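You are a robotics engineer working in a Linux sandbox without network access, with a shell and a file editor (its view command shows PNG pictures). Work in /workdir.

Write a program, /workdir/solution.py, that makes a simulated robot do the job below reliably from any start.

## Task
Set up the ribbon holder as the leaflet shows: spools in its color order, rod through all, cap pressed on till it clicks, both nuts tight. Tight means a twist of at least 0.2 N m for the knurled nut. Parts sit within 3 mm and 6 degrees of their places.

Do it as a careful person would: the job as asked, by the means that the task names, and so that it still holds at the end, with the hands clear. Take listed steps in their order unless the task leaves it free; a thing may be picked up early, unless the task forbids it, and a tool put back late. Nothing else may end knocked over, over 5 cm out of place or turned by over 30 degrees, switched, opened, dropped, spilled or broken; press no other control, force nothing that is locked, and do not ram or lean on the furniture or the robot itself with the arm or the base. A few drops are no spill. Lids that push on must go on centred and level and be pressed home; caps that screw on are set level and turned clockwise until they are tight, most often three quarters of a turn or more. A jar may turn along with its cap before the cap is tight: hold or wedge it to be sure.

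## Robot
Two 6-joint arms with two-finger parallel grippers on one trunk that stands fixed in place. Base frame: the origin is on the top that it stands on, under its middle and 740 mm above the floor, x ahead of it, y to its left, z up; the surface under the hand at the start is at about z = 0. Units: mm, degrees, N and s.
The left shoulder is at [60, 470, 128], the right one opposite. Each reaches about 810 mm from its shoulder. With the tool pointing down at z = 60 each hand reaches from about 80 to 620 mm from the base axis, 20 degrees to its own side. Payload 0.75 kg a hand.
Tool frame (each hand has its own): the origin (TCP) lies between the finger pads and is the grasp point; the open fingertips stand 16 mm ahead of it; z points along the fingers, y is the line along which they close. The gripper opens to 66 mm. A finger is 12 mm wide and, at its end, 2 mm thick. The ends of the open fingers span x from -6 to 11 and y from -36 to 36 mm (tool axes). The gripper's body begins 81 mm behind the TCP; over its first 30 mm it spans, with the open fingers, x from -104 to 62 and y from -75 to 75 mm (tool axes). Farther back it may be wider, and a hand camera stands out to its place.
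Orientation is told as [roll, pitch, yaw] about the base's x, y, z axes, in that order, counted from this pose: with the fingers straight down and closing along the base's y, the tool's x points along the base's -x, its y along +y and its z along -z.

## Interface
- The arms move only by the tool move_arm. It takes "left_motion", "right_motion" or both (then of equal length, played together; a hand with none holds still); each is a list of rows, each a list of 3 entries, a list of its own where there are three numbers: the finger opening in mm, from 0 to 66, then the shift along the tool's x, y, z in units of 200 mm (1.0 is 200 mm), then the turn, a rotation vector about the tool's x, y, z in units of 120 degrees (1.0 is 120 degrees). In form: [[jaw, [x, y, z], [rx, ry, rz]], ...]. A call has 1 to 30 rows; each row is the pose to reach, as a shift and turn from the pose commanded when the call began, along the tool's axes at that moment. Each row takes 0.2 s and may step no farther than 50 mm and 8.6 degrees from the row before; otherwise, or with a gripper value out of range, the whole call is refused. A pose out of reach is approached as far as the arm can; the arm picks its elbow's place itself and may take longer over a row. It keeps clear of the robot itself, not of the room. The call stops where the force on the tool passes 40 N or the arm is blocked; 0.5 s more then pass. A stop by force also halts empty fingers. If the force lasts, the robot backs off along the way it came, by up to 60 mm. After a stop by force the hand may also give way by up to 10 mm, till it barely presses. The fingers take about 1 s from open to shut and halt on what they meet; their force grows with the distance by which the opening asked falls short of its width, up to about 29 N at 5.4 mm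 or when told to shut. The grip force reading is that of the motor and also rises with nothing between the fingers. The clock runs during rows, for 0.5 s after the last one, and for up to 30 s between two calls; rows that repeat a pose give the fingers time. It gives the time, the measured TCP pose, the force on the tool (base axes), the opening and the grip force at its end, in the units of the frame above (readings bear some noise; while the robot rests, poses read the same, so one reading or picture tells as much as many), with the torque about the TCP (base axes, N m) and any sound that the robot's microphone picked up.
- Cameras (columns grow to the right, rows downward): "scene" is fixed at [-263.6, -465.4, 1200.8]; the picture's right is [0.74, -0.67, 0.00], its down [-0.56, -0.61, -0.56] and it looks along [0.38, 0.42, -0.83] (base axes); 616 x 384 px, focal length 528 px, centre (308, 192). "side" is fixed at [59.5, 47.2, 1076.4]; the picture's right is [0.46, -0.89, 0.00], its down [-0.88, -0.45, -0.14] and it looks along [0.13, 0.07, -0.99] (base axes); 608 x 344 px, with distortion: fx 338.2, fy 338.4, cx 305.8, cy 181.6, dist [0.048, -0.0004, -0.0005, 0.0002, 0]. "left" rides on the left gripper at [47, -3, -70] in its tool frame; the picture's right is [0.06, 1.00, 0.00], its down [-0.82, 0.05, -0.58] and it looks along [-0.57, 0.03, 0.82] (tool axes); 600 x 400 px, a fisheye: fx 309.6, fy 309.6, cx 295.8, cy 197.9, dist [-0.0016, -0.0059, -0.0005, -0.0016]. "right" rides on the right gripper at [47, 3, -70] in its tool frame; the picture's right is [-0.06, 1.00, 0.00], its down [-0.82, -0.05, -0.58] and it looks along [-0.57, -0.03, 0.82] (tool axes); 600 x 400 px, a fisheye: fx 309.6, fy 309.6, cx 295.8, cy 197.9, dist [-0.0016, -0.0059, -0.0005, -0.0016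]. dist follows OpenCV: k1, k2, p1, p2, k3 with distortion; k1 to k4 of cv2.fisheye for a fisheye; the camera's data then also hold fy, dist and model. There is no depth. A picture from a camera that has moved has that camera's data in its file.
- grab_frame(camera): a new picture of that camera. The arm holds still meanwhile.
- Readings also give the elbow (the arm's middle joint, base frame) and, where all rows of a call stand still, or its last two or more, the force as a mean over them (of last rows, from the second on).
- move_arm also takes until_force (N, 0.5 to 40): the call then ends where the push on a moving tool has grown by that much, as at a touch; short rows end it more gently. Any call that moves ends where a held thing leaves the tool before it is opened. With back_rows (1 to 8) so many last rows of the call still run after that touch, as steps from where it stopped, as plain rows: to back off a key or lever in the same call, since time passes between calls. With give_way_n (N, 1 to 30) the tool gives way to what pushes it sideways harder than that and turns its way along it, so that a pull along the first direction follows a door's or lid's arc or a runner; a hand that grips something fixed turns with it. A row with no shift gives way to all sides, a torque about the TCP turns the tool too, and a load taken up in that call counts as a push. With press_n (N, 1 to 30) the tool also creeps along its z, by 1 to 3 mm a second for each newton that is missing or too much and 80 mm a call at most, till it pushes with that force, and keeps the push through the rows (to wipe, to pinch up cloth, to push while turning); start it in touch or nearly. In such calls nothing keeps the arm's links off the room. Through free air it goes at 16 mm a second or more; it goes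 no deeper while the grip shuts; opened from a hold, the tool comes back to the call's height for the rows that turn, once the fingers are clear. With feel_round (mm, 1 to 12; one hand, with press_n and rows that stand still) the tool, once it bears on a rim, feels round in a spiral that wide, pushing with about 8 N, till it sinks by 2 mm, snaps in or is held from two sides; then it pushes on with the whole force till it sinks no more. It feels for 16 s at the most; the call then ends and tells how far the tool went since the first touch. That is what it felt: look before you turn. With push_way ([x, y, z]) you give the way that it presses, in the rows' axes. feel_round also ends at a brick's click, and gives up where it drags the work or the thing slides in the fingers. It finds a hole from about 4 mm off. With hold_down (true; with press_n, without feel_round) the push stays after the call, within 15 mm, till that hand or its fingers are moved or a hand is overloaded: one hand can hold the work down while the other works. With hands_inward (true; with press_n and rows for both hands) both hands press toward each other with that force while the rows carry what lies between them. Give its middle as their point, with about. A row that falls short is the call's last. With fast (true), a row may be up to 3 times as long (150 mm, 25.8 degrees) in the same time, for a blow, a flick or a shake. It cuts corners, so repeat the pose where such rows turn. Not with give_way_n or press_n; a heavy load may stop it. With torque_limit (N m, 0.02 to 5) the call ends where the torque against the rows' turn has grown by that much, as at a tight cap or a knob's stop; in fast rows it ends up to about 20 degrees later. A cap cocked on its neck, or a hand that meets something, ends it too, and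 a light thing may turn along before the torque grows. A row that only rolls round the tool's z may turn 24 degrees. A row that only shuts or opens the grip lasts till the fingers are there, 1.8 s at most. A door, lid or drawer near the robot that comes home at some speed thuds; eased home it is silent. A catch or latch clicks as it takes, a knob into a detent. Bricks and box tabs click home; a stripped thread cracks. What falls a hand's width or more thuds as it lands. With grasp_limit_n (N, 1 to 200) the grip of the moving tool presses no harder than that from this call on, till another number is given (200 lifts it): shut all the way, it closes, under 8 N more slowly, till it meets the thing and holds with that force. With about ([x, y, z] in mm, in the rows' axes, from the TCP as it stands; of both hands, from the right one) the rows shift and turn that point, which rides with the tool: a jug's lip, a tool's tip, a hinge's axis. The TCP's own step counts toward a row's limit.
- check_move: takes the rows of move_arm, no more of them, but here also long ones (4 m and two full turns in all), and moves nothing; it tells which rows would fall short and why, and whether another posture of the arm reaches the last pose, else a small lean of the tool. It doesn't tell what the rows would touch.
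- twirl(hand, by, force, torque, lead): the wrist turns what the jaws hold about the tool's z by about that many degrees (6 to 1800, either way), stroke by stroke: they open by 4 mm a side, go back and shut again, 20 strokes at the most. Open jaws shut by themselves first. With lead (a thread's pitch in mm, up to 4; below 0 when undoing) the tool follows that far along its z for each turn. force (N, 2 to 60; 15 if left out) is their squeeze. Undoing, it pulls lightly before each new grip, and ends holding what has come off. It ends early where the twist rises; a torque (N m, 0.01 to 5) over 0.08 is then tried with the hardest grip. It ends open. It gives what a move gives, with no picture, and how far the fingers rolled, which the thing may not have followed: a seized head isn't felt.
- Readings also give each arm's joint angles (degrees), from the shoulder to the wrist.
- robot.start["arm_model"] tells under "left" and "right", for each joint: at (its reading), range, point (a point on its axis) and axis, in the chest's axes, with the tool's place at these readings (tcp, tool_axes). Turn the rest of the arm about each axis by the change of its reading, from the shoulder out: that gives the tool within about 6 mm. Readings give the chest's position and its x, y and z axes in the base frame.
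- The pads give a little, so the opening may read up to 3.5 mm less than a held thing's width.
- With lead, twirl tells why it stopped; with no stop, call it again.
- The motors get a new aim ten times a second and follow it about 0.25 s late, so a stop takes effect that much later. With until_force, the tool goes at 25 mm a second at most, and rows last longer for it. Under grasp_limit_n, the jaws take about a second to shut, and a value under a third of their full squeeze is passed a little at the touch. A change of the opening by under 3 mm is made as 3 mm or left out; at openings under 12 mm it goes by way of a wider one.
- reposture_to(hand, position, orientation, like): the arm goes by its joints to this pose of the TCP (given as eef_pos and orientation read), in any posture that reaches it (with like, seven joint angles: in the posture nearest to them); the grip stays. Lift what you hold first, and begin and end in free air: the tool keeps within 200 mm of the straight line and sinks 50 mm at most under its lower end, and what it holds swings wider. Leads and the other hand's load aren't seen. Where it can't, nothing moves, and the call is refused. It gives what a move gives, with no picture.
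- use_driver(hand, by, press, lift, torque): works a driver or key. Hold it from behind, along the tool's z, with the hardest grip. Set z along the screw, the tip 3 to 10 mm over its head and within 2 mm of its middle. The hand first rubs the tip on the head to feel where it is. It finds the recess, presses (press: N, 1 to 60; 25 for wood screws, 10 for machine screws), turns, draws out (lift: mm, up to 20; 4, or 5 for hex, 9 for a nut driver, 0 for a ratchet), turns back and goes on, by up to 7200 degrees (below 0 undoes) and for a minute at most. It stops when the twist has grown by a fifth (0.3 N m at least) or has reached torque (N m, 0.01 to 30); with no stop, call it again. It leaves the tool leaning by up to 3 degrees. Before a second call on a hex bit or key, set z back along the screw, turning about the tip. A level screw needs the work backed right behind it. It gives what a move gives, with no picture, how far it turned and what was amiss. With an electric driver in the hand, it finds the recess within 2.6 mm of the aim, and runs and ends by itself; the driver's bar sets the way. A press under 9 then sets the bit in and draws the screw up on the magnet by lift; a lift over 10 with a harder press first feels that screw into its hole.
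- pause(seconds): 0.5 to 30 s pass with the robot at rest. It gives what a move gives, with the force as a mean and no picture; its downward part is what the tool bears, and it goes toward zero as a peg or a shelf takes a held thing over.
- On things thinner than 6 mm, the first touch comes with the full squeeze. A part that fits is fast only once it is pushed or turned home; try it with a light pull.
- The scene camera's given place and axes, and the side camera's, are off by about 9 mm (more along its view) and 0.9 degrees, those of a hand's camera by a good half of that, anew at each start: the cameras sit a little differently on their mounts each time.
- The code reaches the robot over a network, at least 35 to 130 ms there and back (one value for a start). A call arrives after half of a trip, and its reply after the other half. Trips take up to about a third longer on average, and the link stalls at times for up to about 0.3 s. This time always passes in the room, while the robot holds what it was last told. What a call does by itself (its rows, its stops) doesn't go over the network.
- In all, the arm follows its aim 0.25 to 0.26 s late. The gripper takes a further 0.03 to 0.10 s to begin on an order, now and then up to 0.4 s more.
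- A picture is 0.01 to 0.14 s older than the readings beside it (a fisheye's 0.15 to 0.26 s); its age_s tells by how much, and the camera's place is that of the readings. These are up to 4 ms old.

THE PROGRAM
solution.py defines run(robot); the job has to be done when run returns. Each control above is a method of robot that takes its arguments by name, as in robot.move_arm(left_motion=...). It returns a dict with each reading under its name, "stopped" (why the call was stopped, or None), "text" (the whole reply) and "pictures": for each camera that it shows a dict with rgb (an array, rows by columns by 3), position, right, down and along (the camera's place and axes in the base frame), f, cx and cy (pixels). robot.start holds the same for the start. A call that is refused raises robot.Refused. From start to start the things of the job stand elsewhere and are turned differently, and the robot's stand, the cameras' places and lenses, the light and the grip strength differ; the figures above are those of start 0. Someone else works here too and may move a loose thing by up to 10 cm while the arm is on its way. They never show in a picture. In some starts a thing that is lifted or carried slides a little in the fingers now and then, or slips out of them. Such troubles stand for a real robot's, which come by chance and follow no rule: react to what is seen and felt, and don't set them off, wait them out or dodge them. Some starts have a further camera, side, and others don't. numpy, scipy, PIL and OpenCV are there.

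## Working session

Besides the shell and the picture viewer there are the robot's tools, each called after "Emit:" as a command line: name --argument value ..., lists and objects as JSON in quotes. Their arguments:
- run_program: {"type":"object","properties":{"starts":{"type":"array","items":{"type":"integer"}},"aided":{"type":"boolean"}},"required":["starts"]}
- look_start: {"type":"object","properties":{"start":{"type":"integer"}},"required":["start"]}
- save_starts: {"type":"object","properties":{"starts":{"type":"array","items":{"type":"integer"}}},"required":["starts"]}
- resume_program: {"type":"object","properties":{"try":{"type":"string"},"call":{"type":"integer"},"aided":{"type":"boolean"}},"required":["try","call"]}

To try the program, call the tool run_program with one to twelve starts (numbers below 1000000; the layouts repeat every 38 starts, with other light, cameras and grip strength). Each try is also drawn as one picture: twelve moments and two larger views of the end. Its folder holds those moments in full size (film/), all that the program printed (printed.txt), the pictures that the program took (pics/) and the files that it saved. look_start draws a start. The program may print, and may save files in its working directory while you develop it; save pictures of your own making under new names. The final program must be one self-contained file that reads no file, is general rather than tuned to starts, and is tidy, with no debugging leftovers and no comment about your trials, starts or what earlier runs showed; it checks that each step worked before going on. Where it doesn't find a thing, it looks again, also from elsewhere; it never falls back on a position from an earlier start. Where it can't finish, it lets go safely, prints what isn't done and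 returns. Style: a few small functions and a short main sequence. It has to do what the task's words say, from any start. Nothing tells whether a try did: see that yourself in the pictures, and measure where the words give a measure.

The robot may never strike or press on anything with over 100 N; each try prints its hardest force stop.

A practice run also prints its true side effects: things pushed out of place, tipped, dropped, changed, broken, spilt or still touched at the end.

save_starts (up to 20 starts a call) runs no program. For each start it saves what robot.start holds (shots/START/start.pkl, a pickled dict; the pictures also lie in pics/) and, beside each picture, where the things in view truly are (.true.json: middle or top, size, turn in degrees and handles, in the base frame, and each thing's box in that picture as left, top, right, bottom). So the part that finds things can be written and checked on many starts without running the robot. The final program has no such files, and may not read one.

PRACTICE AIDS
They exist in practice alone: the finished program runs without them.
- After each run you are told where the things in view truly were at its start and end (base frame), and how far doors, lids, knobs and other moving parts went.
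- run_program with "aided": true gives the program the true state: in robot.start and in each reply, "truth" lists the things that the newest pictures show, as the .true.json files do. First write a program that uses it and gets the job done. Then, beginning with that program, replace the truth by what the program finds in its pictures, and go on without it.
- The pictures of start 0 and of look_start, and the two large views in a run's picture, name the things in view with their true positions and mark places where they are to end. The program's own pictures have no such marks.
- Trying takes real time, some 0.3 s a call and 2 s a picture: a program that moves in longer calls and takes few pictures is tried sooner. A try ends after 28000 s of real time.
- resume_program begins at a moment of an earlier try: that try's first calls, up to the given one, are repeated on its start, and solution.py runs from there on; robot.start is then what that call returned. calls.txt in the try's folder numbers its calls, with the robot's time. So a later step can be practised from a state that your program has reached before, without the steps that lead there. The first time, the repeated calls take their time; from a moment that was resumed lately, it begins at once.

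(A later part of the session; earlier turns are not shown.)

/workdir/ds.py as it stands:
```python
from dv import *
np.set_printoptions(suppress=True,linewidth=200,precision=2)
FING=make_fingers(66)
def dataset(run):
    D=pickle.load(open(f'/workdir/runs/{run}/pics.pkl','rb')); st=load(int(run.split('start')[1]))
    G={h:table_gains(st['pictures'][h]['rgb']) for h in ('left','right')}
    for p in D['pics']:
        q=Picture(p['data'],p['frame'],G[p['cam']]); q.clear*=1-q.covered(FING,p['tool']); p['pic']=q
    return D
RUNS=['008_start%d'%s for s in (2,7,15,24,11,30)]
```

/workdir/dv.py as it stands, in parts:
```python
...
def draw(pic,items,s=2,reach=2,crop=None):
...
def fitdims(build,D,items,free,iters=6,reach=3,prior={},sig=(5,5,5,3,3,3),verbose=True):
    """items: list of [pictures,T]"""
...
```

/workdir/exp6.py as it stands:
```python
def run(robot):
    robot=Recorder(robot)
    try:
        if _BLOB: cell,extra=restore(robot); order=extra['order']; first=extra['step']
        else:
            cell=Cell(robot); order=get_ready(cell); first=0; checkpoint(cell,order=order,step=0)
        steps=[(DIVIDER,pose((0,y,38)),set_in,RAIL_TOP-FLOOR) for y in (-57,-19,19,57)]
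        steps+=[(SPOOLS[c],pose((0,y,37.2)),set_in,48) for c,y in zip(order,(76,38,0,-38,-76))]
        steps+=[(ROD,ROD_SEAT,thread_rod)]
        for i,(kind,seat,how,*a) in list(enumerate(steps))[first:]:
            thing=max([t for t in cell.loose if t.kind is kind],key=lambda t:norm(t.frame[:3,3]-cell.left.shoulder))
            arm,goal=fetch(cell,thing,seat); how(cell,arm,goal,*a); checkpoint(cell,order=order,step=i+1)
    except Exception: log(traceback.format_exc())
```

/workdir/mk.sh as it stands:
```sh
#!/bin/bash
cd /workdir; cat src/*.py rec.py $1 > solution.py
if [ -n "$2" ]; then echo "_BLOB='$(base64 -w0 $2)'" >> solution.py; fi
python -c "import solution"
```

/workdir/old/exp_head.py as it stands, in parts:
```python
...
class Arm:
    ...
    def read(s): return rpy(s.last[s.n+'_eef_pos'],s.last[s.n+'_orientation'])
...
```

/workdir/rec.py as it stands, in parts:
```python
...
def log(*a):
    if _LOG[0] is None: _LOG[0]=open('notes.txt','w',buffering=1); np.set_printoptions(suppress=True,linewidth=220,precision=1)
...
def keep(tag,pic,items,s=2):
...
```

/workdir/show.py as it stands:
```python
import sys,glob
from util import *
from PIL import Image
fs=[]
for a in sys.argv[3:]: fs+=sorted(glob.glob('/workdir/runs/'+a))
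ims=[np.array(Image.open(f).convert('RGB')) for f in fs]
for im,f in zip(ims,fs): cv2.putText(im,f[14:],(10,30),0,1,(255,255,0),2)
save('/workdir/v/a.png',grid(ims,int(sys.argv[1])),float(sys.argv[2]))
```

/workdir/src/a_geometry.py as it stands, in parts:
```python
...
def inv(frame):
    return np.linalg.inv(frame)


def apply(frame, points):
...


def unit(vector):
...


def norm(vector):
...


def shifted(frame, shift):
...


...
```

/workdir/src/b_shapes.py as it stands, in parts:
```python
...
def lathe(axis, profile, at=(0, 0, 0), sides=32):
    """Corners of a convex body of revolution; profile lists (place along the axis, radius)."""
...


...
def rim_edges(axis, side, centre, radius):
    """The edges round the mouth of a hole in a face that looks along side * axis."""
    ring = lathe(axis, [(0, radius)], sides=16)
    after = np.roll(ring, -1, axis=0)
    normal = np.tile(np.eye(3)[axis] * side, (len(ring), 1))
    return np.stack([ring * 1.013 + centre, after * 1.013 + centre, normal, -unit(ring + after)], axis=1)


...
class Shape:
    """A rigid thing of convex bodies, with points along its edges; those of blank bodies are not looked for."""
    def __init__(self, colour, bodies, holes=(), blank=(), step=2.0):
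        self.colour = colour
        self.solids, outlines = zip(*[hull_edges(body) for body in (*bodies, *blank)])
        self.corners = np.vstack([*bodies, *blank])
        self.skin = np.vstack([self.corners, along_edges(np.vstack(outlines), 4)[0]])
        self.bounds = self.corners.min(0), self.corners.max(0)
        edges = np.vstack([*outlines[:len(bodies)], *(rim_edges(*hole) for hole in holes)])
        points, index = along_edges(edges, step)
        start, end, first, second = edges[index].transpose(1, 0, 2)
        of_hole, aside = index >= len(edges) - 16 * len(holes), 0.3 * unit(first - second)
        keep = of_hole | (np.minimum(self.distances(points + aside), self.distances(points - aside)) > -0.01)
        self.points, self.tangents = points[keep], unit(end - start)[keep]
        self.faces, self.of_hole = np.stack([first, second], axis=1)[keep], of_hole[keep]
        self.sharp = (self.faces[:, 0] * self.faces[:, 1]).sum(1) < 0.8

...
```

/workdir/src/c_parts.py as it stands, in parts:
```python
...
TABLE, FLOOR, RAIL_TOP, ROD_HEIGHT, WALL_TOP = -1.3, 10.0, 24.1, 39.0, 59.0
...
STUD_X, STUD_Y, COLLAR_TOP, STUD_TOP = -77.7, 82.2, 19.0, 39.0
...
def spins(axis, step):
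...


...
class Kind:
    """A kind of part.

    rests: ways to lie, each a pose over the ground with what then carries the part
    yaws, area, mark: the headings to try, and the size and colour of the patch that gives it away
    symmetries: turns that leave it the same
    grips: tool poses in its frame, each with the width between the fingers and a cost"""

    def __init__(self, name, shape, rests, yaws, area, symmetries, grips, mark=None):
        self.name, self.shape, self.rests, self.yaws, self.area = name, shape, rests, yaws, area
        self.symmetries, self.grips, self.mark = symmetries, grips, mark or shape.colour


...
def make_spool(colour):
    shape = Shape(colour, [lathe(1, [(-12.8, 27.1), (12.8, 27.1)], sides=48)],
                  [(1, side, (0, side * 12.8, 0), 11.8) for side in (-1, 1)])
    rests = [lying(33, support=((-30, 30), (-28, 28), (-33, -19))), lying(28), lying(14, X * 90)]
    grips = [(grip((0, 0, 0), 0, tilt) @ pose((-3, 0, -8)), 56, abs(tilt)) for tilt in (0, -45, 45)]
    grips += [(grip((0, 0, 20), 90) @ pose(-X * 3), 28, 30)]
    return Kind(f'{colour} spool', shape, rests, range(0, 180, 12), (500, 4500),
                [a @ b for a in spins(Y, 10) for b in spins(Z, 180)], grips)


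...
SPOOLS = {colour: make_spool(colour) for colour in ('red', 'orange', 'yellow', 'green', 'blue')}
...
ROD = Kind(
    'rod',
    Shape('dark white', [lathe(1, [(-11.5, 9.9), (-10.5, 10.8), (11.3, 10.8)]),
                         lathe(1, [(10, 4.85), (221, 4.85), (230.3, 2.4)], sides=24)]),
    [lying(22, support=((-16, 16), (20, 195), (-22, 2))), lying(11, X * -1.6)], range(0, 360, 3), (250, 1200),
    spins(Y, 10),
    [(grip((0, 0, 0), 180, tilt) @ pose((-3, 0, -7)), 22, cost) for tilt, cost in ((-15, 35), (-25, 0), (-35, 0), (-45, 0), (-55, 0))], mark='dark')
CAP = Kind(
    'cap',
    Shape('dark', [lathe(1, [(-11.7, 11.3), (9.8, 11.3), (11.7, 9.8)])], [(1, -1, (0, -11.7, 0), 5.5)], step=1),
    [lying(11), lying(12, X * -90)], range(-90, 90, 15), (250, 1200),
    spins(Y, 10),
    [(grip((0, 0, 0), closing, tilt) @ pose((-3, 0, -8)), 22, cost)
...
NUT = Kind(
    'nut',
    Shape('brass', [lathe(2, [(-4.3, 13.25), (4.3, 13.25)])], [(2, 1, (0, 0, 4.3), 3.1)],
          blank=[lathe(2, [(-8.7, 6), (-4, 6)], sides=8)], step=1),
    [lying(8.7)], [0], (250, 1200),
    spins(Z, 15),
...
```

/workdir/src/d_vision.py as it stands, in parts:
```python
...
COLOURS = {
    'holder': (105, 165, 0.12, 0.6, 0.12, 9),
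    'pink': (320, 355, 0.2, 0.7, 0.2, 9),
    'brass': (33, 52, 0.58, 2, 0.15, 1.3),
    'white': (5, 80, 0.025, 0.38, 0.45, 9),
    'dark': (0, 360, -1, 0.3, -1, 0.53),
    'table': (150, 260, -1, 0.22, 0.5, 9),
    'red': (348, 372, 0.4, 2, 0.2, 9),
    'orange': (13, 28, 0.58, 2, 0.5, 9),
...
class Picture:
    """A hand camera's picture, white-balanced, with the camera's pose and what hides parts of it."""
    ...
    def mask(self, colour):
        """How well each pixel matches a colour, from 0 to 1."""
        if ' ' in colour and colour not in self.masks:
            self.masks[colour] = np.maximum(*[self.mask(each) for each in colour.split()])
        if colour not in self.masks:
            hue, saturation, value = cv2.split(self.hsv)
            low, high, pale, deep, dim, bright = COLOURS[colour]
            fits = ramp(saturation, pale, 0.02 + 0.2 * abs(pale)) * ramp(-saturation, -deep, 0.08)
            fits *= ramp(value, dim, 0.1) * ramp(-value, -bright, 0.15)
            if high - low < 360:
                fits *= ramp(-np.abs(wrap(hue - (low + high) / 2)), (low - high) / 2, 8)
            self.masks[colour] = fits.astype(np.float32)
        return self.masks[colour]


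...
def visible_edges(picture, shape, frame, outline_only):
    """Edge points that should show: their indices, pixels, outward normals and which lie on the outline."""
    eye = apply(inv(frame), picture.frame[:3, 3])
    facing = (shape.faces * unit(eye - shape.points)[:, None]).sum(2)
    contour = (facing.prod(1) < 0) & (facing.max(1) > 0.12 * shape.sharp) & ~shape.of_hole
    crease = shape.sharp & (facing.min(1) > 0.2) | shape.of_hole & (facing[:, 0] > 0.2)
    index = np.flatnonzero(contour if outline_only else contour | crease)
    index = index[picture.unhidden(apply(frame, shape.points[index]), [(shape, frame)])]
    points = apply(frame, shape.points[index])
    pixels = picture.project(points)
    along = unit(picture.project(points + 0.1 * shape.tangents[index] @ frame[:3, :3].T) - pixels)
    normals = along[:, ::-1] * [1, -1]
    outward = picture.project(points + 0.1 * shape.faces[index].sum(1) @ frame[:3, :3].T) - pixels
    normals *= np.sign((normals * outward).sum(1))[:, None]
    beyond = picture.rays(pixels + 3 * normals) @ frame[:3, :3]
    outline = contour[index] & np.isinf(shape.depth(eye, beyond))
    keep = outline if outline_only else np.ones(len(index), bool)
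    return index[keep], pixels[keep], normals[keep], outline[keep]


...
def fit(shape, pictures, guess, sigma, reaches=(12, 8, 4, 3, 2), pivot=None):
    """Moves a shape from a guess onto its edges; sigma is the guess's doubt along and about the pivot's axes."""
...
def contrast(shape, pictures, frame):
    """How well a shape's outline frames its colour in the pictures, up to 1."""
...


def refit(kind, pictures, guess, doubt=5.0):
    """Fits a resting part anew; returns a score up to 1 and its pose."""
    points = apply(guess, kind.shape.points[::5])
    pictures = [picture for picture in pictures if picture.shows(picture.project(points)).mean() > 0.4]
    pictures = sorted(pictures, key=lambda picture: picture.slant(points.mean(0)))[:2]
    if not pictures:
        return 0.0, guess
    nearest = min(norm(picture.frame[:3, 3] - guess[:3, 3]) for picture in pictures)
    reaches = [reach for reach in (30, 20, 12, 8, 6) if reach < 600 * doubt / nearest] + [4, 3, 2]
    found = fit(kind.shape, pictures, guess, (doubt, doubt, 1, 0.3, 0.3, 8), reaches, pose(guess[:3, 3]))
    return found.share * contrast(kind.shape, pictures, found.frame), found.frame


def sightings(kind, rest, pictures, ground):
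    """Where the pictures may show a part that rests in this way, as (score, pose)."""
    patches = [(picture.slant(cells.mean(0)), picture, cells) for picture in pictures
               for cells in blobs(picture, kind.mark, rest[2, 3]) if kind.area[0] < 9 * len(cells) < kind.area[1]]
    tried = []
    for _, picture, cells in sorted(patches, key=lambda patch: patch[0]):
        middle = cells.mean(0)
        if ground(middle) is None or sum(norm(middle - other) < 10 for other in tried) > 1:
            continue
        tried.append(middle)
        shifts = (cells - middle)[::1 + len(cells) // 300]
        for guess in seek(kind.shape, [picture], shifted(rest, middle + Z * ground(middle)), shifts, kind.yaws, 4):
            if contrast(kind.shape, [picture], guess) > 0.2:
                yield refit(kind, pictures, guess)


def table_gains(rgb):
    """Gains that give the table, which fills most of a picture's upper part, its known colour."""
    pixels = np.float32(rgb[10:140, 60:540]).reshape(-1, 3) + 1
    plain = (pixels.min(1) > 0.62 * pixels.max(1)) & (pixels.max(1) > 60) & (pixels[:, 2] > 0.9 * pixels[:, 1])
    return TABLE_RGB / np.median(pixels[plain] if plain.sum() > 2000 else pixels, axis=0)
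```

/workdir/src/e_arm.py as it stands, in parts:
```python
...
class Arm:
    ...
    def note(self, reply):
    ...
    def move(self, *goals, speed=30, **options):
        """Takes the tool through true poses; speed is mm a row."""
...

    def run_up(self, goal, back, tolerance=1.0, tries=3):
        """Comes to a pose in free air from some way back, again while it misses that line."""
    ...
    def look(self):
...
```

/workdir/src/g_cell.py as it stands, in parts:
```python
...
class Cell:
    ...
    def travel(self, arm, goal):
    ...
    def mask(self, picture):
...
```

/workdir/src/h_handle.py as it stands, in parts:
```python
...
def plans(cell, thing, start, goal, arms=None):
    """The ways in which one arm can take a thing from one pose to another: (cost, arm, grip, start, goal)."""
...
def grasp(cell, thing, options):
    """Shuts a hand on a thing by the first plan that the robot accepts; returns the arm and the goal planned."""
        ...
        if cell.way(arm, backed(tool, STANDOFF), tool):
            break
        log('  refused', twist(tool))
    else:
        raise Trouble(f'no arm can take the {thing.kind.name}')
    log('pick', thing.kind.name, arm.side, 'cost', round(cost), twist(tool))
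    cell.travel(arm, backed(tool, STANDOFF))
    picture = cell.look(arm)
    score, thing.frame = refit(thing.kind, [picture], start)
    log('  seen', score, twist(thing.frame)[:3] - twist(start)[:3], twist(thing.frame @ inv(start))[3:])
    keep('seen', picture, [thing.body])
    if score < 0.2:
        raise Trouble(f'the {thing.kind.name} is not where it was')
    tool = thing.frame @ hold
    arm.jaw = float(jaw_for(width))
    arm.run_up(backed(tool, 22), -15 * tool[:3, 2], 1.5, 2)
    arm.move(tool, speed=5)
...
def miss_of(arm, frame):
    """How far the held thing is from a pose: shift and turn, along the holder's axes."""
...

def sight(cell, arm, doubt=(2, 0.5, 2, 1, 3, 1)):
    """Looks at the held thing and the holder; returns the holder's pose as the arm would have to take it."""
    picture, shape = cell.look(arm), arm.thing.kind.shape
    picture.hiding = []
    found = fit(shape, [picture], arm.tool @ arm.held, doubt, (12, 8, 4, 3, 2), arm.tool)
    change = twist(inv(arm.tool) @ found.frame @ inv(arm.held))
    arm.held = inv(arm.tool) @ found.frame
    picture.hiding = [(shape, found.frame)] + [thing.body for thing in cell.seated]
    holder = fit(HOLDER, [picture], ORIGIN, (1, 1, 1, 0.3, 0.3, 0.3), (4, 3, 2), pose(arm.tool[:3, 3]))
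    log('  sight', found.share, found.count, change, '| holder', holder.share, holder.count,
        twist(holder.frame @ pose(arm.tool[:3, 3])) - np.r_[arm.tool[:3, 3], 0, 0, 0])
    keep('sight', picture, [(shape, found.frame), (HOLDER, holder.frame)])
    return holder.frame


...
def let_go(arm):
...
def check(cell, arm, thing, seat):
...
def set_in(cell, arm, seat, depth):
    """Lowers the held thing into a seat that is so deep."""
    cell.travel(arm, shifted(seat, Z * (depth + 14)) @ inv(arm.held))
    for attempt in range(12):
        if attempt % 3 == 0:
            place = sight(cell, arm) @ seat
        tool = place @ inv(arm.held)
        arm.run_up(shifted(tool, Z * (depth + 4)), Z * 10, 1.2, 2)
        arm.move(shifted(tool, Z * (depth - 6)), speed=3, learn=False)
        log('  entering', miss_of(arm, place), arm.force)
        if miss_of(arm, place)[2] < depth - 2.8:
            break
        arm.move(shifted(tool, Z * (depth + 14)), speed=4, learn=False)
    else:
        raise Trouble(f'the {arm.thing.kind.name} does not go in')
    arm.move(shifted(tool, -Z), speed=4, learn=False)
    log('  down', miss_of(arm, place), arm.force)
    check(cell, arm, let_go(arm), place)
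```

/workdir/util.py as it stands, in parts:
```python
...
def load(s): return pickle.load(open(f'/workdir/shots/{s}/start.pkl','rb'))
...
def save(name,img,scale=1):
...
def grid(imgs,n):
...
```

View /workdir/v/a.png

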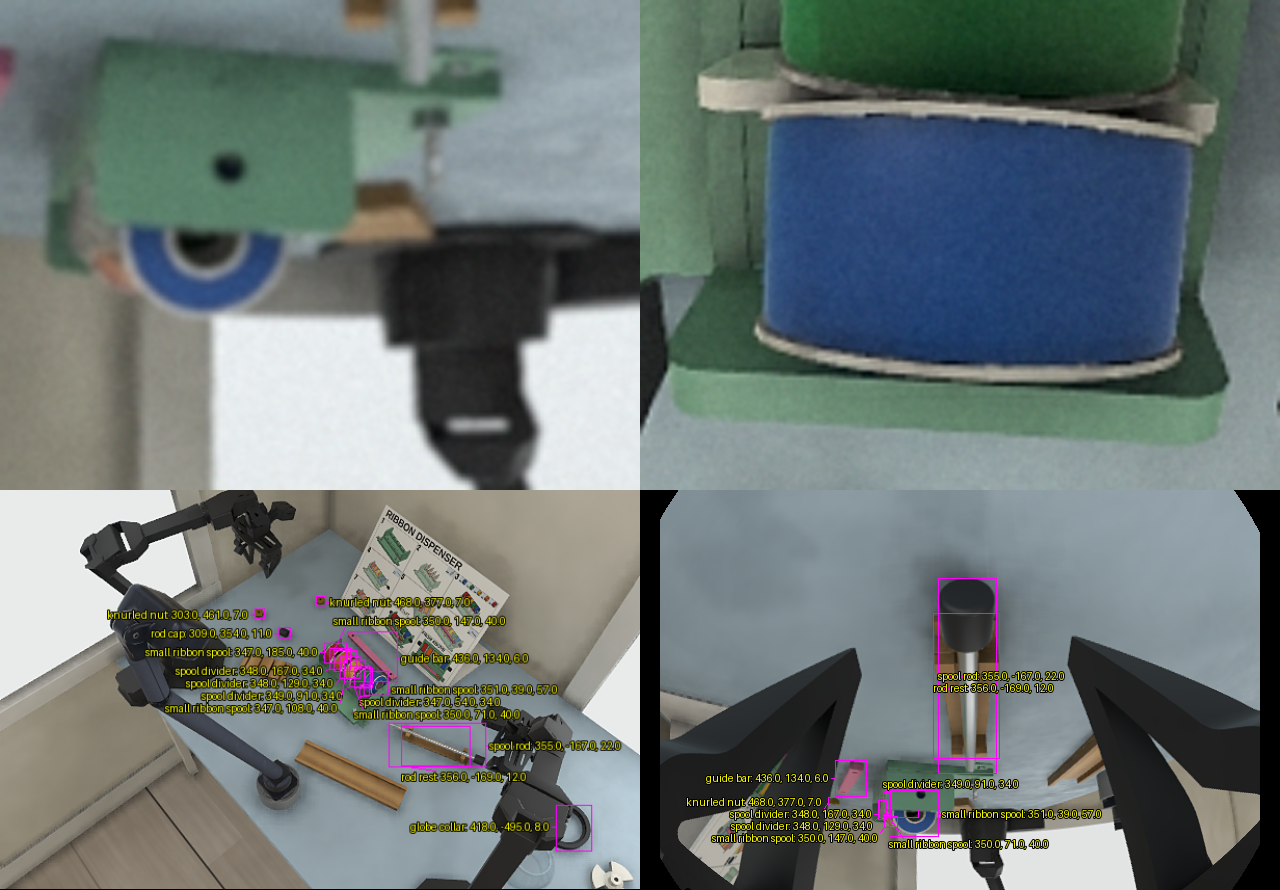

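```bash
cd /workdir && python - <<'E'
p='src/b_shapes.py'; s=open(p).read()
s=s.replace('''    ring = lathe(axis, [(0, radius)], sides=16)
''','''    ring = lathe(axis, [(0, radius)], sides=16 if radius < 8 else 32)
''').replace('''    return np.stack([ring * 1.013 + centre, after * 1.013 + centre, normal, -unit(ring + after)], axis=1)''','''    scale = radius / norm(ring[0] + after[0]) * 2
    return np.stack([ring * scale + centre, after * scale + centre, normal, -unit(ring + after)], axis=1)''')
s=s.replace('''        edges = np.vstack([*outlines[:len(bodies)], *(rim_edges(*hole) for hole in holes)])
''','''        rims = [rim_edges(*hole) for hole in holes]
        edges = np.vstack([*outlines[:len(bodies)], *rims])
''').replace("index >= len(edges) - 16 * len(holes)","index >= len(edges) - sum(map(len, rims))")
open(p,'w').write(s)
E
cat >> dv.py <<'E'
def kept(f):
    D=pickle.load(open(f,'rb')); p=Picture(D['data'],D['frame'],np.ones(3)); p.rgb=np.float32(D['rgb']); p.hsv=cv2.cvtColor(cv2.GaussianBlur(p.rgb,(0,0),.8),cv2.COLOR_RGB2HSV); p.clear=np.float32(D['clear']); return p,D['frames']
np.set_printoptions(suppress=True,linewidth=200,precision=2)
E
cat > t33.py <<'E'
from dv import *
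ks=[('0',225,'red'),('0',244,'red'),('0',252,'red'),('0',266,'orange'),('0',274,'orange'),('0',289,'yellow'),('0',307,'yellow'),('0',315,'yellow'),('0',329,'green'),('0',338,'green'),('0',351,'blue'),('0',359,'blue'),('2',246,'red')]
items=[]
for s,n,c in ks:
    p,F=kept(glob.glob(f'runs/016_start{s}/k{n:04d}_*.pkl')[0]); p.masks['spool']=p.mask(c+' white'); items.append([[p],F[0],(3,3,3,3,3,3)])
def build(D):
    w=14
    return Shape('spool',[lathe(1,[(-w+D['t'],D['r']),(w-D['t'],D['r'])],sides=48)]+[lathe(1,[(s*D['w'],D['R']),(s*(w-D['t']),D['R'])],sides=48) for s in(-1,1)],
      [(1,s,(0,s*D['w'],0),D[k]) for s in(-1,1) for k in ('a','b','c')])
D=dict(t=1.4,r=27.1,R=28,w=14,a=26,b=13,c=11)
D=fitdims(build,D,items,['t','r','w','a','b','c'],iters=6,reach=4)
D=fitdims(build,D,items,['t','r','w','a','b','c'],iters=4,reach=2)
S=build(D)
save('v/a.png',grid([draw(items[i][0][0],[(S,items[i][1])],s=3,crop=(160,50,420,300)) for i in (3,9,11,6)],2),.8)
E
python t33.py
```

```text
{'t': 1.25, 'r': 26.98, 'R': 28, 'w': 14.18, 'a': 25.87, 'b': 13.54, 'c': 11.42} share 0.824 rms 0.362 last step 0.004
{'t': 1.26, 'r': 26.97, 'R': 28, 'w': 14.13, 'a': 25.84, 'b': 13.51, 'c': 11.39} share 0.826 rms 0.225 last step 0.002
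```

View /workdir/v/a.png

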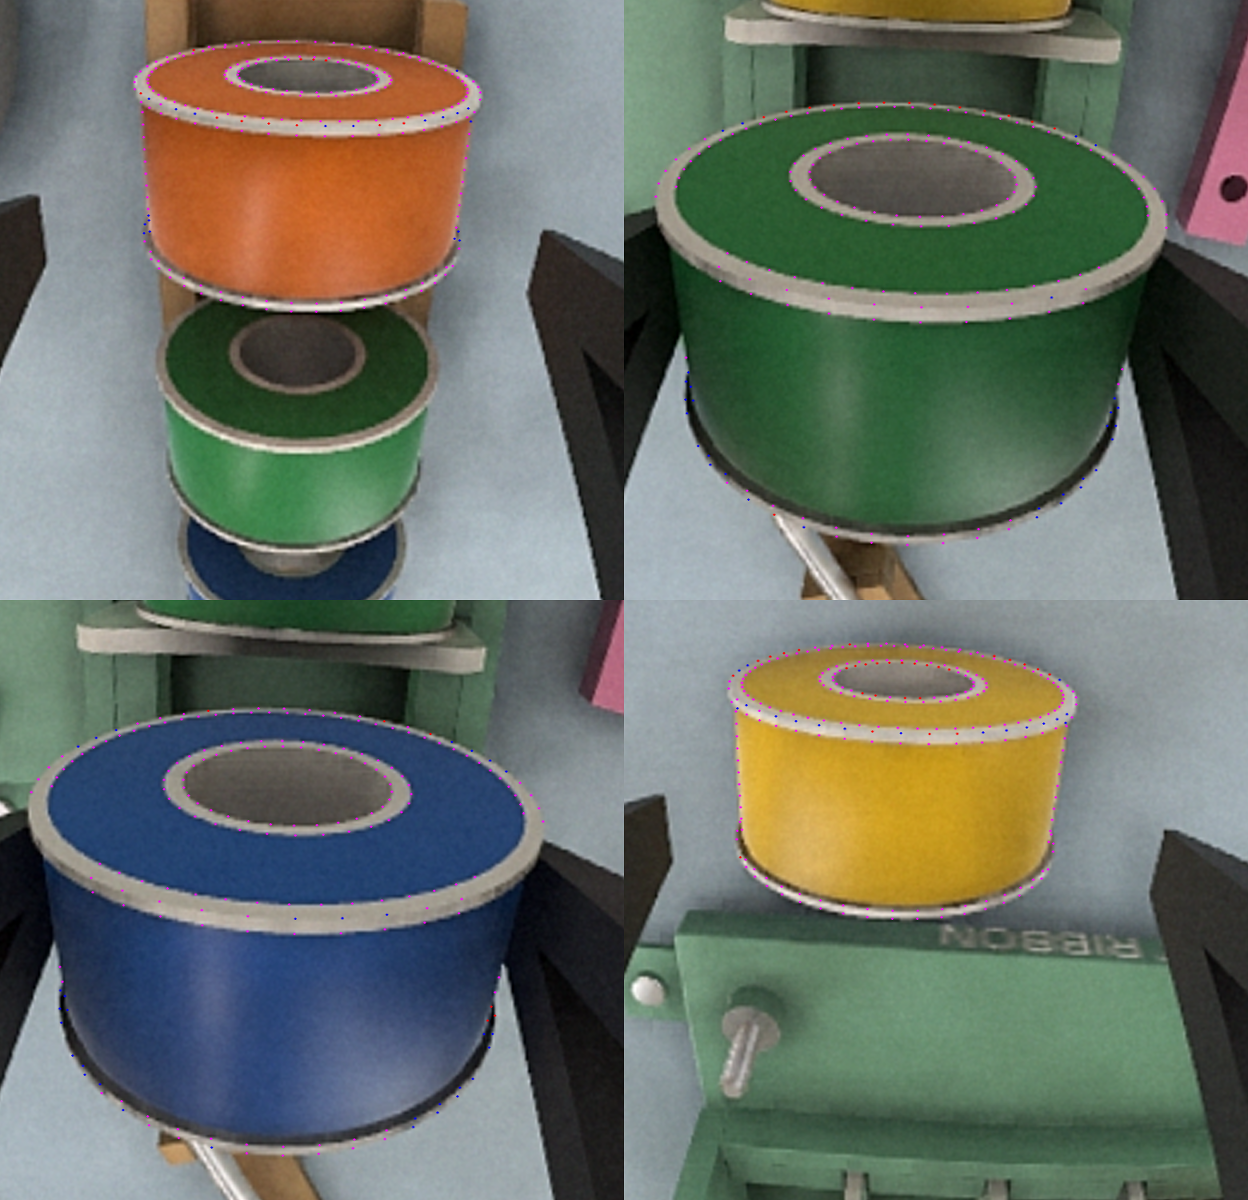

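```bash
cd /workdir && python - <<'E'
p='src/c_parts.py'; s=open(p).read()
s=s.replace('''    shape = Shape(colour, [lathe(1, [(-12.8, 27.1), (12.8, 27.1)], sides=48)],
                  [(1, side, (0, side * 12.8, 0), 11.8) for side in (-1, 1)])
''','''    discs = [lathe(1, [(start, radius), (end, radius)], sides=40)
             for start, end, radius in ((-14.1, -12.8, 28), (-12.8, 12.8, 27), (12.8, 14.1, 28))]
    rings = [(1, side, (0, side * 14.1, 0), radius) for side in (-1, 1) for radius in (11.4, 13.5, 25.85)]
    shape = Shape(f'{colour} white', discs, rings)
''').replace("[a @ b for a in spins(Y, 10) for b in spins(Z, 180)], grips)","[a @ b for a in spins(Y, 10) for b in spins(Z, 180)], grips, colour)")
open(p,'w').write(s)
E
ls old | head -50; cat old/t24.py; cat > t34.py <<'E'
from dv import *
for s,n,c in [('0',252,'red'),('0',274,'orange'),('0',315,'yellow'),('0',338,'green'),('0',359,'blue'),('2',246,'red'),('0',261,'red'),('0',346,'green'),('0',367,'blue')]:
    f=glob.glob(f'runs/016_start{s}/k{n:04d}_*.pkl')[0]; p,F=kept(f)
    r=fit(SPOOLS[c].shape,[p],F[0],(3,3,3,4,4,4)); print(f[-15:],c,round(r.share,2),r.count,r.frame[:3,3]-F[0][:3,3],'axis',F[0][:3,1],r.frame[:3,1],round(contrast(SPOOLS[c].shape,[p],r.frame),2))
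E
python t34.py
```

```text
ba0.py
cal.pkl
exp1.py
exp2.py
exp3.py
exp4.py
exp5.py
exp_head.py
src_1
t1.py
t10.py
t11.py
t12.py
t13.py
t14.py
t15.py
t16.py
t17.py
t18.py
t19.py
t2.py
t20.py
t21.py
t22.py
t23.py
t24.py
t25.py
t26.py
t27.py
t28.py
t29.py
t3.py
t30.py
t31.py
t32.py
t4.py
t5.py
t6.py
t6b.py
t7.py
t8.py
t9.py
from ds import *
import time
def find_leaflet(pictures,base):
    guess=base@pose((495,80,TABLE)); shifts=np.array([[x,y,0] for x in range(-45,46,5) for y in range(-240,241,10)])
    g=seek(LEAFLET,pictures,guess,shifts,np.arange(-9,10,3))[0]
    return fit(LEAFLET,pictures,g,(10,15,1,.3,1,3),(12,8,4,3))
for r in RUNS[:int(sys.argv[1])]:
    D=dataset(r)
    def ground(p):
        x,y,_=apply(inv(D['base']['left']),p)
        if not(-20<x<660 and -450<y<680): return None
        return FLOOR if HOLDER.distances(np.array([[p[0],p[1],5]]))[0]<0 else TABLE
    ps=[p['pic'] for p in D['pics'] if p['tag']=='survey']
    f=find_leaflet([p['pic'] for p in D['pics'] if p['tag']=='survey' and p['tool'][0,3]>-30],D['base']['left'])
    for p in ps: p.clear*=1-p.covered(LEAFLET,f.frame); p.hiding=[(HOLDER,ORIGIN)]
    print(r)
    for kind in (DIVIDER,*SPOOLS.values(),ROD,CAP,BAR,NUT):
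        t0=time.time(); S=sightings(kind,ps,ground)
        T=[t for t in D['truth'] if t['name'].split()[-1]==kind.name.split()[-1]]
        txt=''
        for s,f,sup in S[:6 if kind is DIVIDER else 3]:
            c=apply(f,(0,109,0) if kind is ROD else (0,0,0))
            d=min([norm(apply(D['base'][h],t['centre'])[:2]-c[:2]) for t in T for h in('left','right')]+[999])
            txt+=' | %s %.2f z%.0f%s'%('OK' if d<25 else '--',s,f[2,3],'S' if sup else '')
        print('  %-12s %.1fs'%(kind.name,time.time()-t0),txt)
k0252_sight.pkl red 0.87 233 [ 0.08 -0.11  0.74] axis [-0.    1.    0.03] [-0.  1. -0.] 0.64
k0274_sight.pkl orange 0.83 220 [-0.08 -0.17  0.59] axis [-0.    1.    0.03] [-0.  1. -0.] 0.72
k0315_sight.pkl yellow 0.89 238 [ 0.05 -0.15  0.71] axis [0.01 1.   0.04] [0. 1. 0.] 0.79
k0338_sight.pkl green 0.58 158 [-0.03 -0.29  0.74] axis [0.01 1.   0.01] [ 0.    1.   -0.04] 0.49
k0359_sight.pkl blue 0.77 204 [-0.08 -0.43  0.39] axis [-0.    1.    0.02] [-0.    1.    0.01] 0.48
k0246_sight.pkl red 0.86 231 [ 0.06 -0.17  0.77] axis [-0.    1.    0.03] [-0.  1. -0.] 0.66
k0261_check.pkl red 0.45 144 [ 0.01 -0.58  0.5 ] axis [-0.    1.    0.05] [-0.    1.    0.01] 0.26
k0346_check.pkl green 0.37 119 [ 0.35 -1.64 -1.37] axis [0.02 1.   0.02] [0.02 1.   0.01] 0.24
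k0367_check.pkl blue 0.29 43 [ 0.31 -0.79  1.92] axis [ 0.04  1.   -0.02] [ 0.    0.99 -0.11] 0.38
```

```bash
cd /workdir && cat > t35.py <<'E'
from dv import *
p,F=kept('runs/016_start0/k0374_seen.pkl')
print(p.hsv[230,296:322:2].T, p.hsv[230,280], p.hsv[100,200])
for deep in (0.0,0.03,0.045,0.06):
    COLOURS['steel']=(0,360,-1,deep,-1,9); p.masks={}; ROD.shape.colour='dark white steel'
    r=fit(ROD.shape,[p],F[0],(3,3,1,.3,.3,4)); print(deep,r.share,r.count,contrast(ROD.shape,[p],r.frame))
from ds import *
for run in RUNS:
    D=dataset(run); ps=[p['pic'] for p in D['pics'] if p['tag']=='survey']
    def ground(p):
        x,y,_=apply(inv(D['base']['left']),p)
        return TABLE if (-20<x<660 and -450<y<680) else None
    import time
    txt=''
    for deep in (-1,0.045):
        COLOURS['steel']=(0,360,-1,deep,-1,9)
        for p in ps: p.masks={}
        txt+=' rod '+str(np.round(sorted([s for s,f in sightings(ROD,ROD.rests[0][0],ps,ground)])[::-1][:4],2))
    t0=time.time()
    for c in SPOOLS: txt+=' '+c+str(np.round(sorted([s for s,f in sightings(SPOOLS[c],SPOOLS[c].rests[0][0],ps,ground)])[::-1][:3],2))
    print(run,txt,round(time.time()-t0))
E
python t35.py
```

```text
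[[31.22 31.49 33.11 46.38 87.72 88.02 65.84 55.27 39.56 38.86 30.94 29.95 29.33]
 [ 0.43  0.43  0.37  0.2   0.11  0.06  0.03  0.02  0.02  0.04  0.18  0.38  0.45]
 [ 0.76  0.75  0.7   0.67  0.75  0.98  1.21  1.3   1.25  1.05  0.83  0.76  0.79]] [189.6    0.08   0.85] [195.28   0.1    1.01]
0.0 0.42905405405405406 127 0.35587868094444275
0.03 0.42905405405405406 127 0.35587868094444275
0.045 0.42905405405405406 127 0.35587868094444275
0.06 0.42905405405405406 127 0.35587868094444275
008_start2  rod [0.31 0.31 0.18 0.11] rod [0.31 0.31 0.18 0.11] red[0.49 0.49 0.06] orange[0.34 0.34 0.06] yellow[0.28 0.27 0.05] green[0.08 0.03 0.03] blue[0.2  0.16 0.04] 2
008_start7  rod [0.51 0.16 0.08 0.01] rod [0.51 0.16 0.08 0.01] red[0.38 0.38 0.04] orange[0.34 0.33 0.33] yellow[0.21 0.06 0.05] green[0.28 0.15 0.04] blue[0.15 0.06 0.02] 2
008_start15  rod [0.52 0.52 0.52 0.08] rod [0.52 0.52 0.52 0.08] red[0.48 0.47 0.1 ] orange[0.34 0.34 0.1 ] yellow[0.25 0.25 0.06] green[0.2 0.2] blue[0.1  0.05 0.03] 2
008_start24  rod [0.54 0.53 0.18 0.15] rod [0.54 0.53 0.18 0.15] red[0.54 0.54 0.54] orange[0.31 0.3  0.02] yellow[0.25 0.05 0.04] green[0.1  0.04 0.04] blue[0.15 0.02 0.01] 2
008_start11  rod [0.68 0.1  0.02 0.02] rod [0.68 0.1  0.02 0.02] red[0.58 0.58 0.05] orange[0.24 0.24 0.03] yellow[0.21 0.04 0.03] green[0.22 0.19 0.03] blue[0.16 0.05 0.02] 2
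008_start30  rod [0.6  0.2  0.15 0.09] rod [0.6  0.2  0.15 0.09] red[0.61 0.61 0.07] orange[0.31 0.31 0.05] yellow[0.37 0.36 0.04] green[0.23 0.16 0.06] blue[0.3  0.3  0.05] 2
```

```bash
cd /workdir && python - <<'E'
p='src/c_parts.py'; s=open(p).read()
s=s.replace('''    shape = Shape(f'{colour} white', discs, rings)
''','''    shape, rough = Shape(f'{colour} white', discs, rings), Shape(colour, discs[1:2], [ring for ring in rings if ring[3] == 13.5][:0])
''')
s=s.replace("Shape(colour, discs[1:2], [ring for ring in rings if ring[3] == 13.5][:0])","Shape(colour, discs[1:2])")
s=s.replace("grips, colour)","grips, rough=rough)")
s=s.replace('''    def __init__(self, name, shape, rests, yaws, area, symmetries, grips, mark=None):
        self.name, self.shape, self.rests, self.yaws, self.area = name, shape, rests, yaws, area
        self.symmetries, self.grips, self.mark = symmetries, grips, mark or shape.colour''','''    def __init__(self, name, shape, rests, yaws, area, symmetries, grips, rough=None):
        self.name, self.shape, self.rests, self.yaws, self.area = name, shape, rests, yaws, area
        self.symmetries, self.grips, self.rough = symmetries, grips, rough or shape''')
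s=s.replace('''    yaws, area, mark: the headings to try, and the size and colour of the patch that gives it away
''','''    yaws, area: the headings to try, and the size of the patch of its first colour that gives it away
''').replace('''each with the width between the fingers and a cost"""''','''each with the width between the fingers and a cost
    rough: the shape as it looks from afar"""''').replace(", mark='dark')",")").replace("'dark white'","'dark white steel'")
open(p,'w').write(s)
p='src/d_vision.py'; s=open(p).read()
s=s.replace("np.maximum(*[self.mask(each) for each in colour.split()])","np.max([self.mask(each) for each in colour.split()], axis=0)")
s=s.replace("    'table': (150, 260, -1, 0.22, 0.5, 9),\n","    'steel': (0, 360, -1, 0.045, -1, 9),\n")
a=s.index('def refit('); b=s.index('def table_gains')
t=s[a:b].replace('def refit(kind,','def refit(shape,').replace('kind.shape.points','shape.points').replace('fit(kind.shape, pictures, guess, (doubt','fit(shape, pictures, guess, (doubt').replace('contrast(kind.shape, pictures, found','contrast(shape, pictures, found').replace('kind.shape','kind.rough').replace('kind.mark',"kind.rough.colour.split()[0]").replace('refit(kind,','refit(kind.rough,')
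s=s[:a]+t+s[b:]
open(p,'w').write(s)
p='src/h_handle.py'; s=open(p).read()
s=s.replace('refit(thing.kind,','refit(thing.kind.rough,')
open(p,'w').write(s)
E
python t35.py
```

```text
[[31.22 31.49 33.11 46.38 87.72 88.02 65.84 55.27 39.56 38.86 30.94 29.95 29.33]
 [ 0.43  0.43  0.37  0.2   0.11  0.06  0.03  0.02  0.02  0.04  0.18  0.38  0.45]
 [ 0.76  0.75  0.7   0.67  0.75  0.98  1.21  1.3   1.25  1.05  0.83  0.76  0.79]] [189.6    0.08   0.85] [195.28   0.1    1.01]
0.0 0.44594594594594594 132 0.361458420753479
0.03 0.5033783783783784 149 0.4200367033481598
0.045 0.5067567567567568 150 0.4759039878845215
0.06 0.5168918918918919 153 0.5324815511703491
008_start2  rod [0.31 0.31 0.18 0.11] rod [0.34 0.34 0.16 0.11] red[0.53 0.52 0.06] orange[0.56 0.56 0.06] yellow[0.46 0.45 0.04] green[0.24 0.03 0.02] blue[0.66 0.66 0.06] 1
008_start7  rod [0.51 0.16 0.08 0.01] rod [0.53 0.17 0.08 0.01] red[0.55 0.54 0.05] orange[0.78 0.78 0.24] yellow[0.28 0.11 0.07] green[0.41 0.41 0.07] blue[0.53 0.53 0.03] 1
008_start15  rod [0.52 0.52 0.52 0.08] rod [0.5  0.5  0.5  0.04] red[0.61 0.61 0.04] orange[0.65 0.63 0.06] yellow[0.47 0.47 0.04] green[0.54 0.54 0.02] blue[0.38 0.38 0.07] 1
008_start24  rod [0.54 0.53 0.18 0.15] rod [0.59 0.59 0.16 0.13] red[0.75 0.75 0.75] orange[0.39 0.11 0.01] yellow[0.39 0.39 0.04] green[0.38 0.08 0.05] blue[0.39 0.05 0.03] 1
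008_start11  rod [0.68 0.1  0.02 0.02] rod [0.58 0.09 0.05 0.03] red[0.51 0.5  0.12] orange[0.81 0.5  0.5 ] yellow[0.42 0.42 0.04] green[0.49 0.48 0.06] blue[0.38 0.37 0.03] 1
008_start30  rod [0.6  0.2  0.15 0.09] rod [0.59 0.59 0.17 0.13] red[0.57 0.57 0.07] orange[0.38 0.37 0.08] yellow[0.59 0.59 0.04] green[0.46 0.05 0.03] blue[0.93 0.93 0.25] 2
```

```bash
cd /workdir && python - <<'E'
p='src/c_parts.py'; s=open(p).read()
s=s.replace("    shape, rough = Shape(f'{colour} white', discs, rings), Shape(colour, discs[1:2])\n","    shape = Shape(f'{colour} white', discs, rings)\n    rough = Shape(colour, discs[1:2], [(1, side, (0, side * 12.8, 0), 11.8) for side in (-1, 1)])\n")
open(p,'w').write(s)
p='src/h_handle.py'; s=open(p).read()
s=s.replace("def sight(cell, arm, doubt=(2, 0.5, 2, 1, 3, 1)):","def sight(cell, arm, doubt=(2, 0.5, 2, 1, 4, 1)):")
s=s.replace('''    arm.move(shifted(tool, -Z), speed=4, learn=False)
    log('  down', miss_of(arm, place), arm.force)
''','''    for z in range(int(depth) - 14, 0, -8):
        arm.move(shifted(tool, Z * z), speed=4, learn=False)
        log('  going', z, miss_of(arm, place), arm.force)
    arm.move(shifted(tool, -Z), speed=4, learn=False)
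    log('  down', miss_of(arm, place), arm.force)
''')
open(p,'w').write(s)
E
cat >> src/i_steps.py <<'E'


def press_cap(cell, arm, seat):
    cell.travel(arm, shifted(seat, Y * 32) @ inv(arm.held))
    rod, other = next(thing for thing in cell.seated if thing.kind is ROD), cell.right
    grasp(cell, rod, plans(cell, rod, rod.frame, rod.frame, [other]))
    back = other.tool
    other.move(shifted(back, Y * 4), speed=2, learn=False)
    log('  back', other.tool[:3, 3] - back[:3, 3], other.force)
    place = sight(cell, arm) @ seat
    tool = place @ inv(arm.held)
    arm.run_up(shifted(tool, Y * 21), Y * 10)
    for y in (12, 6, 3, 0, -3, -6, -9, -12, -15):
        other.move(shifted(back, Y * (4 + max(0, 6 - y))), speed=2, learn=False)
        arm.move(shifted(tool, Y * y), speed=2, learn=False)
        log('  cap', y, miss_of(arm, place), arm.force, 'right', other.tool[:3, 3] - back[:3, 3], other.force)
        if y in (6, -6, -15):
            keep('cap', cell.look(arm), [(CAP.shape, arm.tool @ arm.held)])
    arm.move(shifted(tool, -Y * 2), speed=3, learn=False)
    other.move(back, speed=3, learn=False)
    check(cell, arm, let_go(arm), place)
    let_go(other)


def screw_nut(cell, arm, seat):
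    top = shifted(seat, Z * (STUD_TOP + 8.7 - seat[2, 3]))
    cell.travel(arm, shifted(top, Z * 14) @ inv(arm.held))
    holder = sight(cell, arm)
    tool = holder @ top @ inv(arm.held)
    arm.run_up(shifted(tool, Z * 4), Z * 10, 0.6, 4)
    for z in (0, -3, -6, -9):
        arm.move(shifted(tool, Z * z), speed=2, learn=False)
        log('  nut', z, miss_of(arm, holder @ top), arm.force)
    keep('nut', cell.look(arm), [(NUT.shape, arm.tool @ arm.held)])
    for _ in range(4):
        arm.note(arm.robot.twirl(hand=arm.side, by=900, force=20, torque=0.3, lead=1.0))
        log('  twirl', miss_of(arm, holder @ top), arm.opening, arm.force, arm.reply['stopped'])
        keep('nut', cell.look(arm), [(NUT.shape, seat)])
    arm.command = arm.angles + arm.bias
    check(cell, arm, let_go(arm), holder @ seat)
E
sed -i 's/        steps+=\[(ROD,ROD_SEAT,thread_rod)\]/        steps+=[(ROD,ROD_SEAT,thread_rod),(CAP,CAP_SEAT,press_cap),(BAR,BAR_SEAT,set_in,20)]+[(NUT,pose((STUD_X,y,38.5)),screw_nut) for y in (-STUD_Y,STUD_Y)]/; s/0,y,37.2/0,y,38/' exp6.py; ./mk.sh exp6.py runs/016_start0/ck0346.pkl
```

```text
(no output)
```

Emit:
resume_program --try "016_start0" --call 346

```text
start 0: the program ran to its end; ended at 612 s after 50 calls; force stops 0; side effects: rd rod is still touched; picture: runs/017_start0/film.png
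truly, at the start (base frame, mm): spool divider middle [158.0, 368.0, 27.0], turned -61.0 degrees; spool divider middle [174.0, 338.0, 27.0], turned -61.0 degrees; spool divider middle [191.0, 308.0, 27.0], turned -61.0 degrees; spool divider middle [207.0, 279.0, 27.0], turned -61.0 degrees; small ribbon spool middle [168.0, -135.0, 33.0], turned -160.0 degrees; small ribbon spool middle [112.0, 20.0, 33.0], turned -160.0 degrees; small ribbon spool middle [187.0, -186.0, 33.0], turned -160.0 degrees; small ribbon spool middle [131.0, -31.0, 33.0], turned -160.0 degrees; small ribbon spool middle [149.0, -83.0, 33.0], turned -160.0 degrees; spool rod middle [355.0, -167.0, 22.0], turned -158.0 degrees; guide bar middle [436.0, 134.0, 6.0], turned -96.0 degrees; rod cap middle [309.0, 354.0, 11.0], turned -156.0 degrees; knurled nut middle [468.0, 377.0, 7.0], turned 56.0 degrees; knurled nut middle [303.0, 461.0, 7.0], turned 140.0 degrees; divider block middle [183.0, 323.0, 8.0], turned -61.0 degrees; spool cradle middle [148.0, -83.0, 7.0], turned -70.0 degrees
truly, at the end (base frame, mm): spool divider middle [348.0, 167.0, 34.0], turned -90.0 degrees; spool divider middle [348.0, 129.0, 34.0], turned -90.0 degrees; spool divider middle [349.0, 91.0, 34.0], turned -90.0 degrees; spool divider middle [347.0, 53.0, 34.0], turned -90.0 degrees; small ribbon spool middle [347.0, 185.0, 40.0], turned 0.0 degrees; small ribbon spool middle [350.0, 147.0, 40.0], turned -180.0 degrees; small ribbon spool middle [347.0, 108.0, 40.0], turned 0.0 degrees; small ribbon spool middle [350.0, 70.0, 40.0], turned 179.0 degrees; small ribbon spool middle [346.0, 32.0, 40.0], turned 0.0 degrees; spool rod middle [350.0, -112.0, 37.0], turned 180.0 degrees; guide bar middle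 [436.0, 134.0, 6.0], turned -96.0 degrees; rod cap middle [309.0, 354.0, 11.0], turned -156.0 degrees; knurled nut middle [468.0, 377.0, 7.0], turned 56.0 degrees; knurled nut middle [303.0, 461.0, 7.0], turned 140.0 degrees; rod rest middle [354.0, -169.0, 12.0], turned -68.0 degrees; spool cradle middle [149.0, -83.0, 7.0], turned -70.0 degrees
```

```bash
cd /workdir; cut -c1-190 runs/017_start0/notes.txt; python show.py 2 0.65 '017_start0/k*_sight.jpg' '017_start0/k*_stuck.jpg'
```

```text
 347 pick blue spool left cost 5 [-195.9 -198.2   39.3  103.7  147.1   -0. ]
 351   seen 0.41 [-2.4  3.6  0.9] [0.3 0.1 0.2]
 352   run up 1 [ 0.5  0.3 -1.1]
 354   closed 54.8 [-0.5 -0.4  0.6  0.  -0.1 -0. ] [-0.6 -0.2  6.8]
 359   sight 0.81 219 [ 0.4 -0.  -0.2 -0.   0.2 -0. ] | holder 0.95 88 [-0.3  0.2 -0.2  0.  -0.  -0.1]
 360   run up 1 [ 0.3  0.3 -6.4]
 361   entering [-0.4 -0.7 41.8 -0.1  0.1  0. ] [ 5.2 -8.8  1.7]
 362   going 34 [ 0.   0.3 36.2 -0.1 -0.1  0. ] [-1.2  1.3  0.8]
 363   going 26 [ 0.3 -0.1 32.7 -0.3 -0.3  0. ] [ 1.9 -3.   3. ]
 364   going 18 [ 1.4 -0.2 25.5 -0.7 -0.5  0. ] [ 1.6 -1.8  2.9]
 365   going 10 [ 1.5 -0.2 17.8 -0.8 -0.5  0. ] [ 1.3 -2.3  3. ]
 366   going 2 [ 1.2  0.7  9.5 -0.7 -0.5  0. ] [0.5 0.4 2. ]
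 367   down [ 2.4 -1.4  8.1 -1.  -0.6 -0. ] [-2.9  5.6  1.3]
 372   check 0.3 61 [-2.2  1.3  1.1] [ 3.2 -0.4 -1.3]
 372 CHECKPOINT {'order': ['red', 'orange', 'yellow', 'green', 'blue'], 'step': 9} real 515 clock 575.7
 375 pick rod right cost 62 [  51.1 -378.    29.  -135.9   90.7   30.2]
 379   seen 0.31 [-0.3  0.1  0. ] [ 0.   0.  -0.8]
 380   run up 1 [-0.7  0.9 -0.4]
 382   closed 20.4 [1.1 0.4 0.2 0.1 0.2 0. ] [ 1.1 -1.2  6. ]
 387   sight 0.51 120 [-0.  -0.1 -0.5  0.   0.8 -0.2] | holder 0.86 95 [ 1.4 -0.3 -0.2 -0.1 -0.1 -0.4]
 390   run up 3 [ 1.   0.2 -0. ]
 390   tip [   0.7 -109.    38.8]
 392   sight 0.37 89 [ 0.1  0.2  0.  -0.1 -0.8  0.2] | holder 0.84 58 [ 1.3 -0.4 -0.2 -0.1  0.  -0.3]
 393   run up 1 [ 0.3  0.4 -0.2]
 393   tip [  -0.4 -108.8   37.9]
 394   tip -85 [   5.5 -100.8   26.8] head [   6.7 -331.3   36.9] [ -6.8 -21.6   0.7]
 396 Traceback (most recent call last):
  File "solution.py", line 1392, in run
    arm,goal=fetch(cell,thing,seat); how(cell,arm,goal,*a); checkpoint(cell,order=order,step=i+1)
                                     ~~~^^^^^^^^^^^^^^^^^^
  File "solution.py", line 1287, in thread_rod
    raise Trouble('the rod is stuck')
<run_path>.Trouble: the rod is stuck
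```

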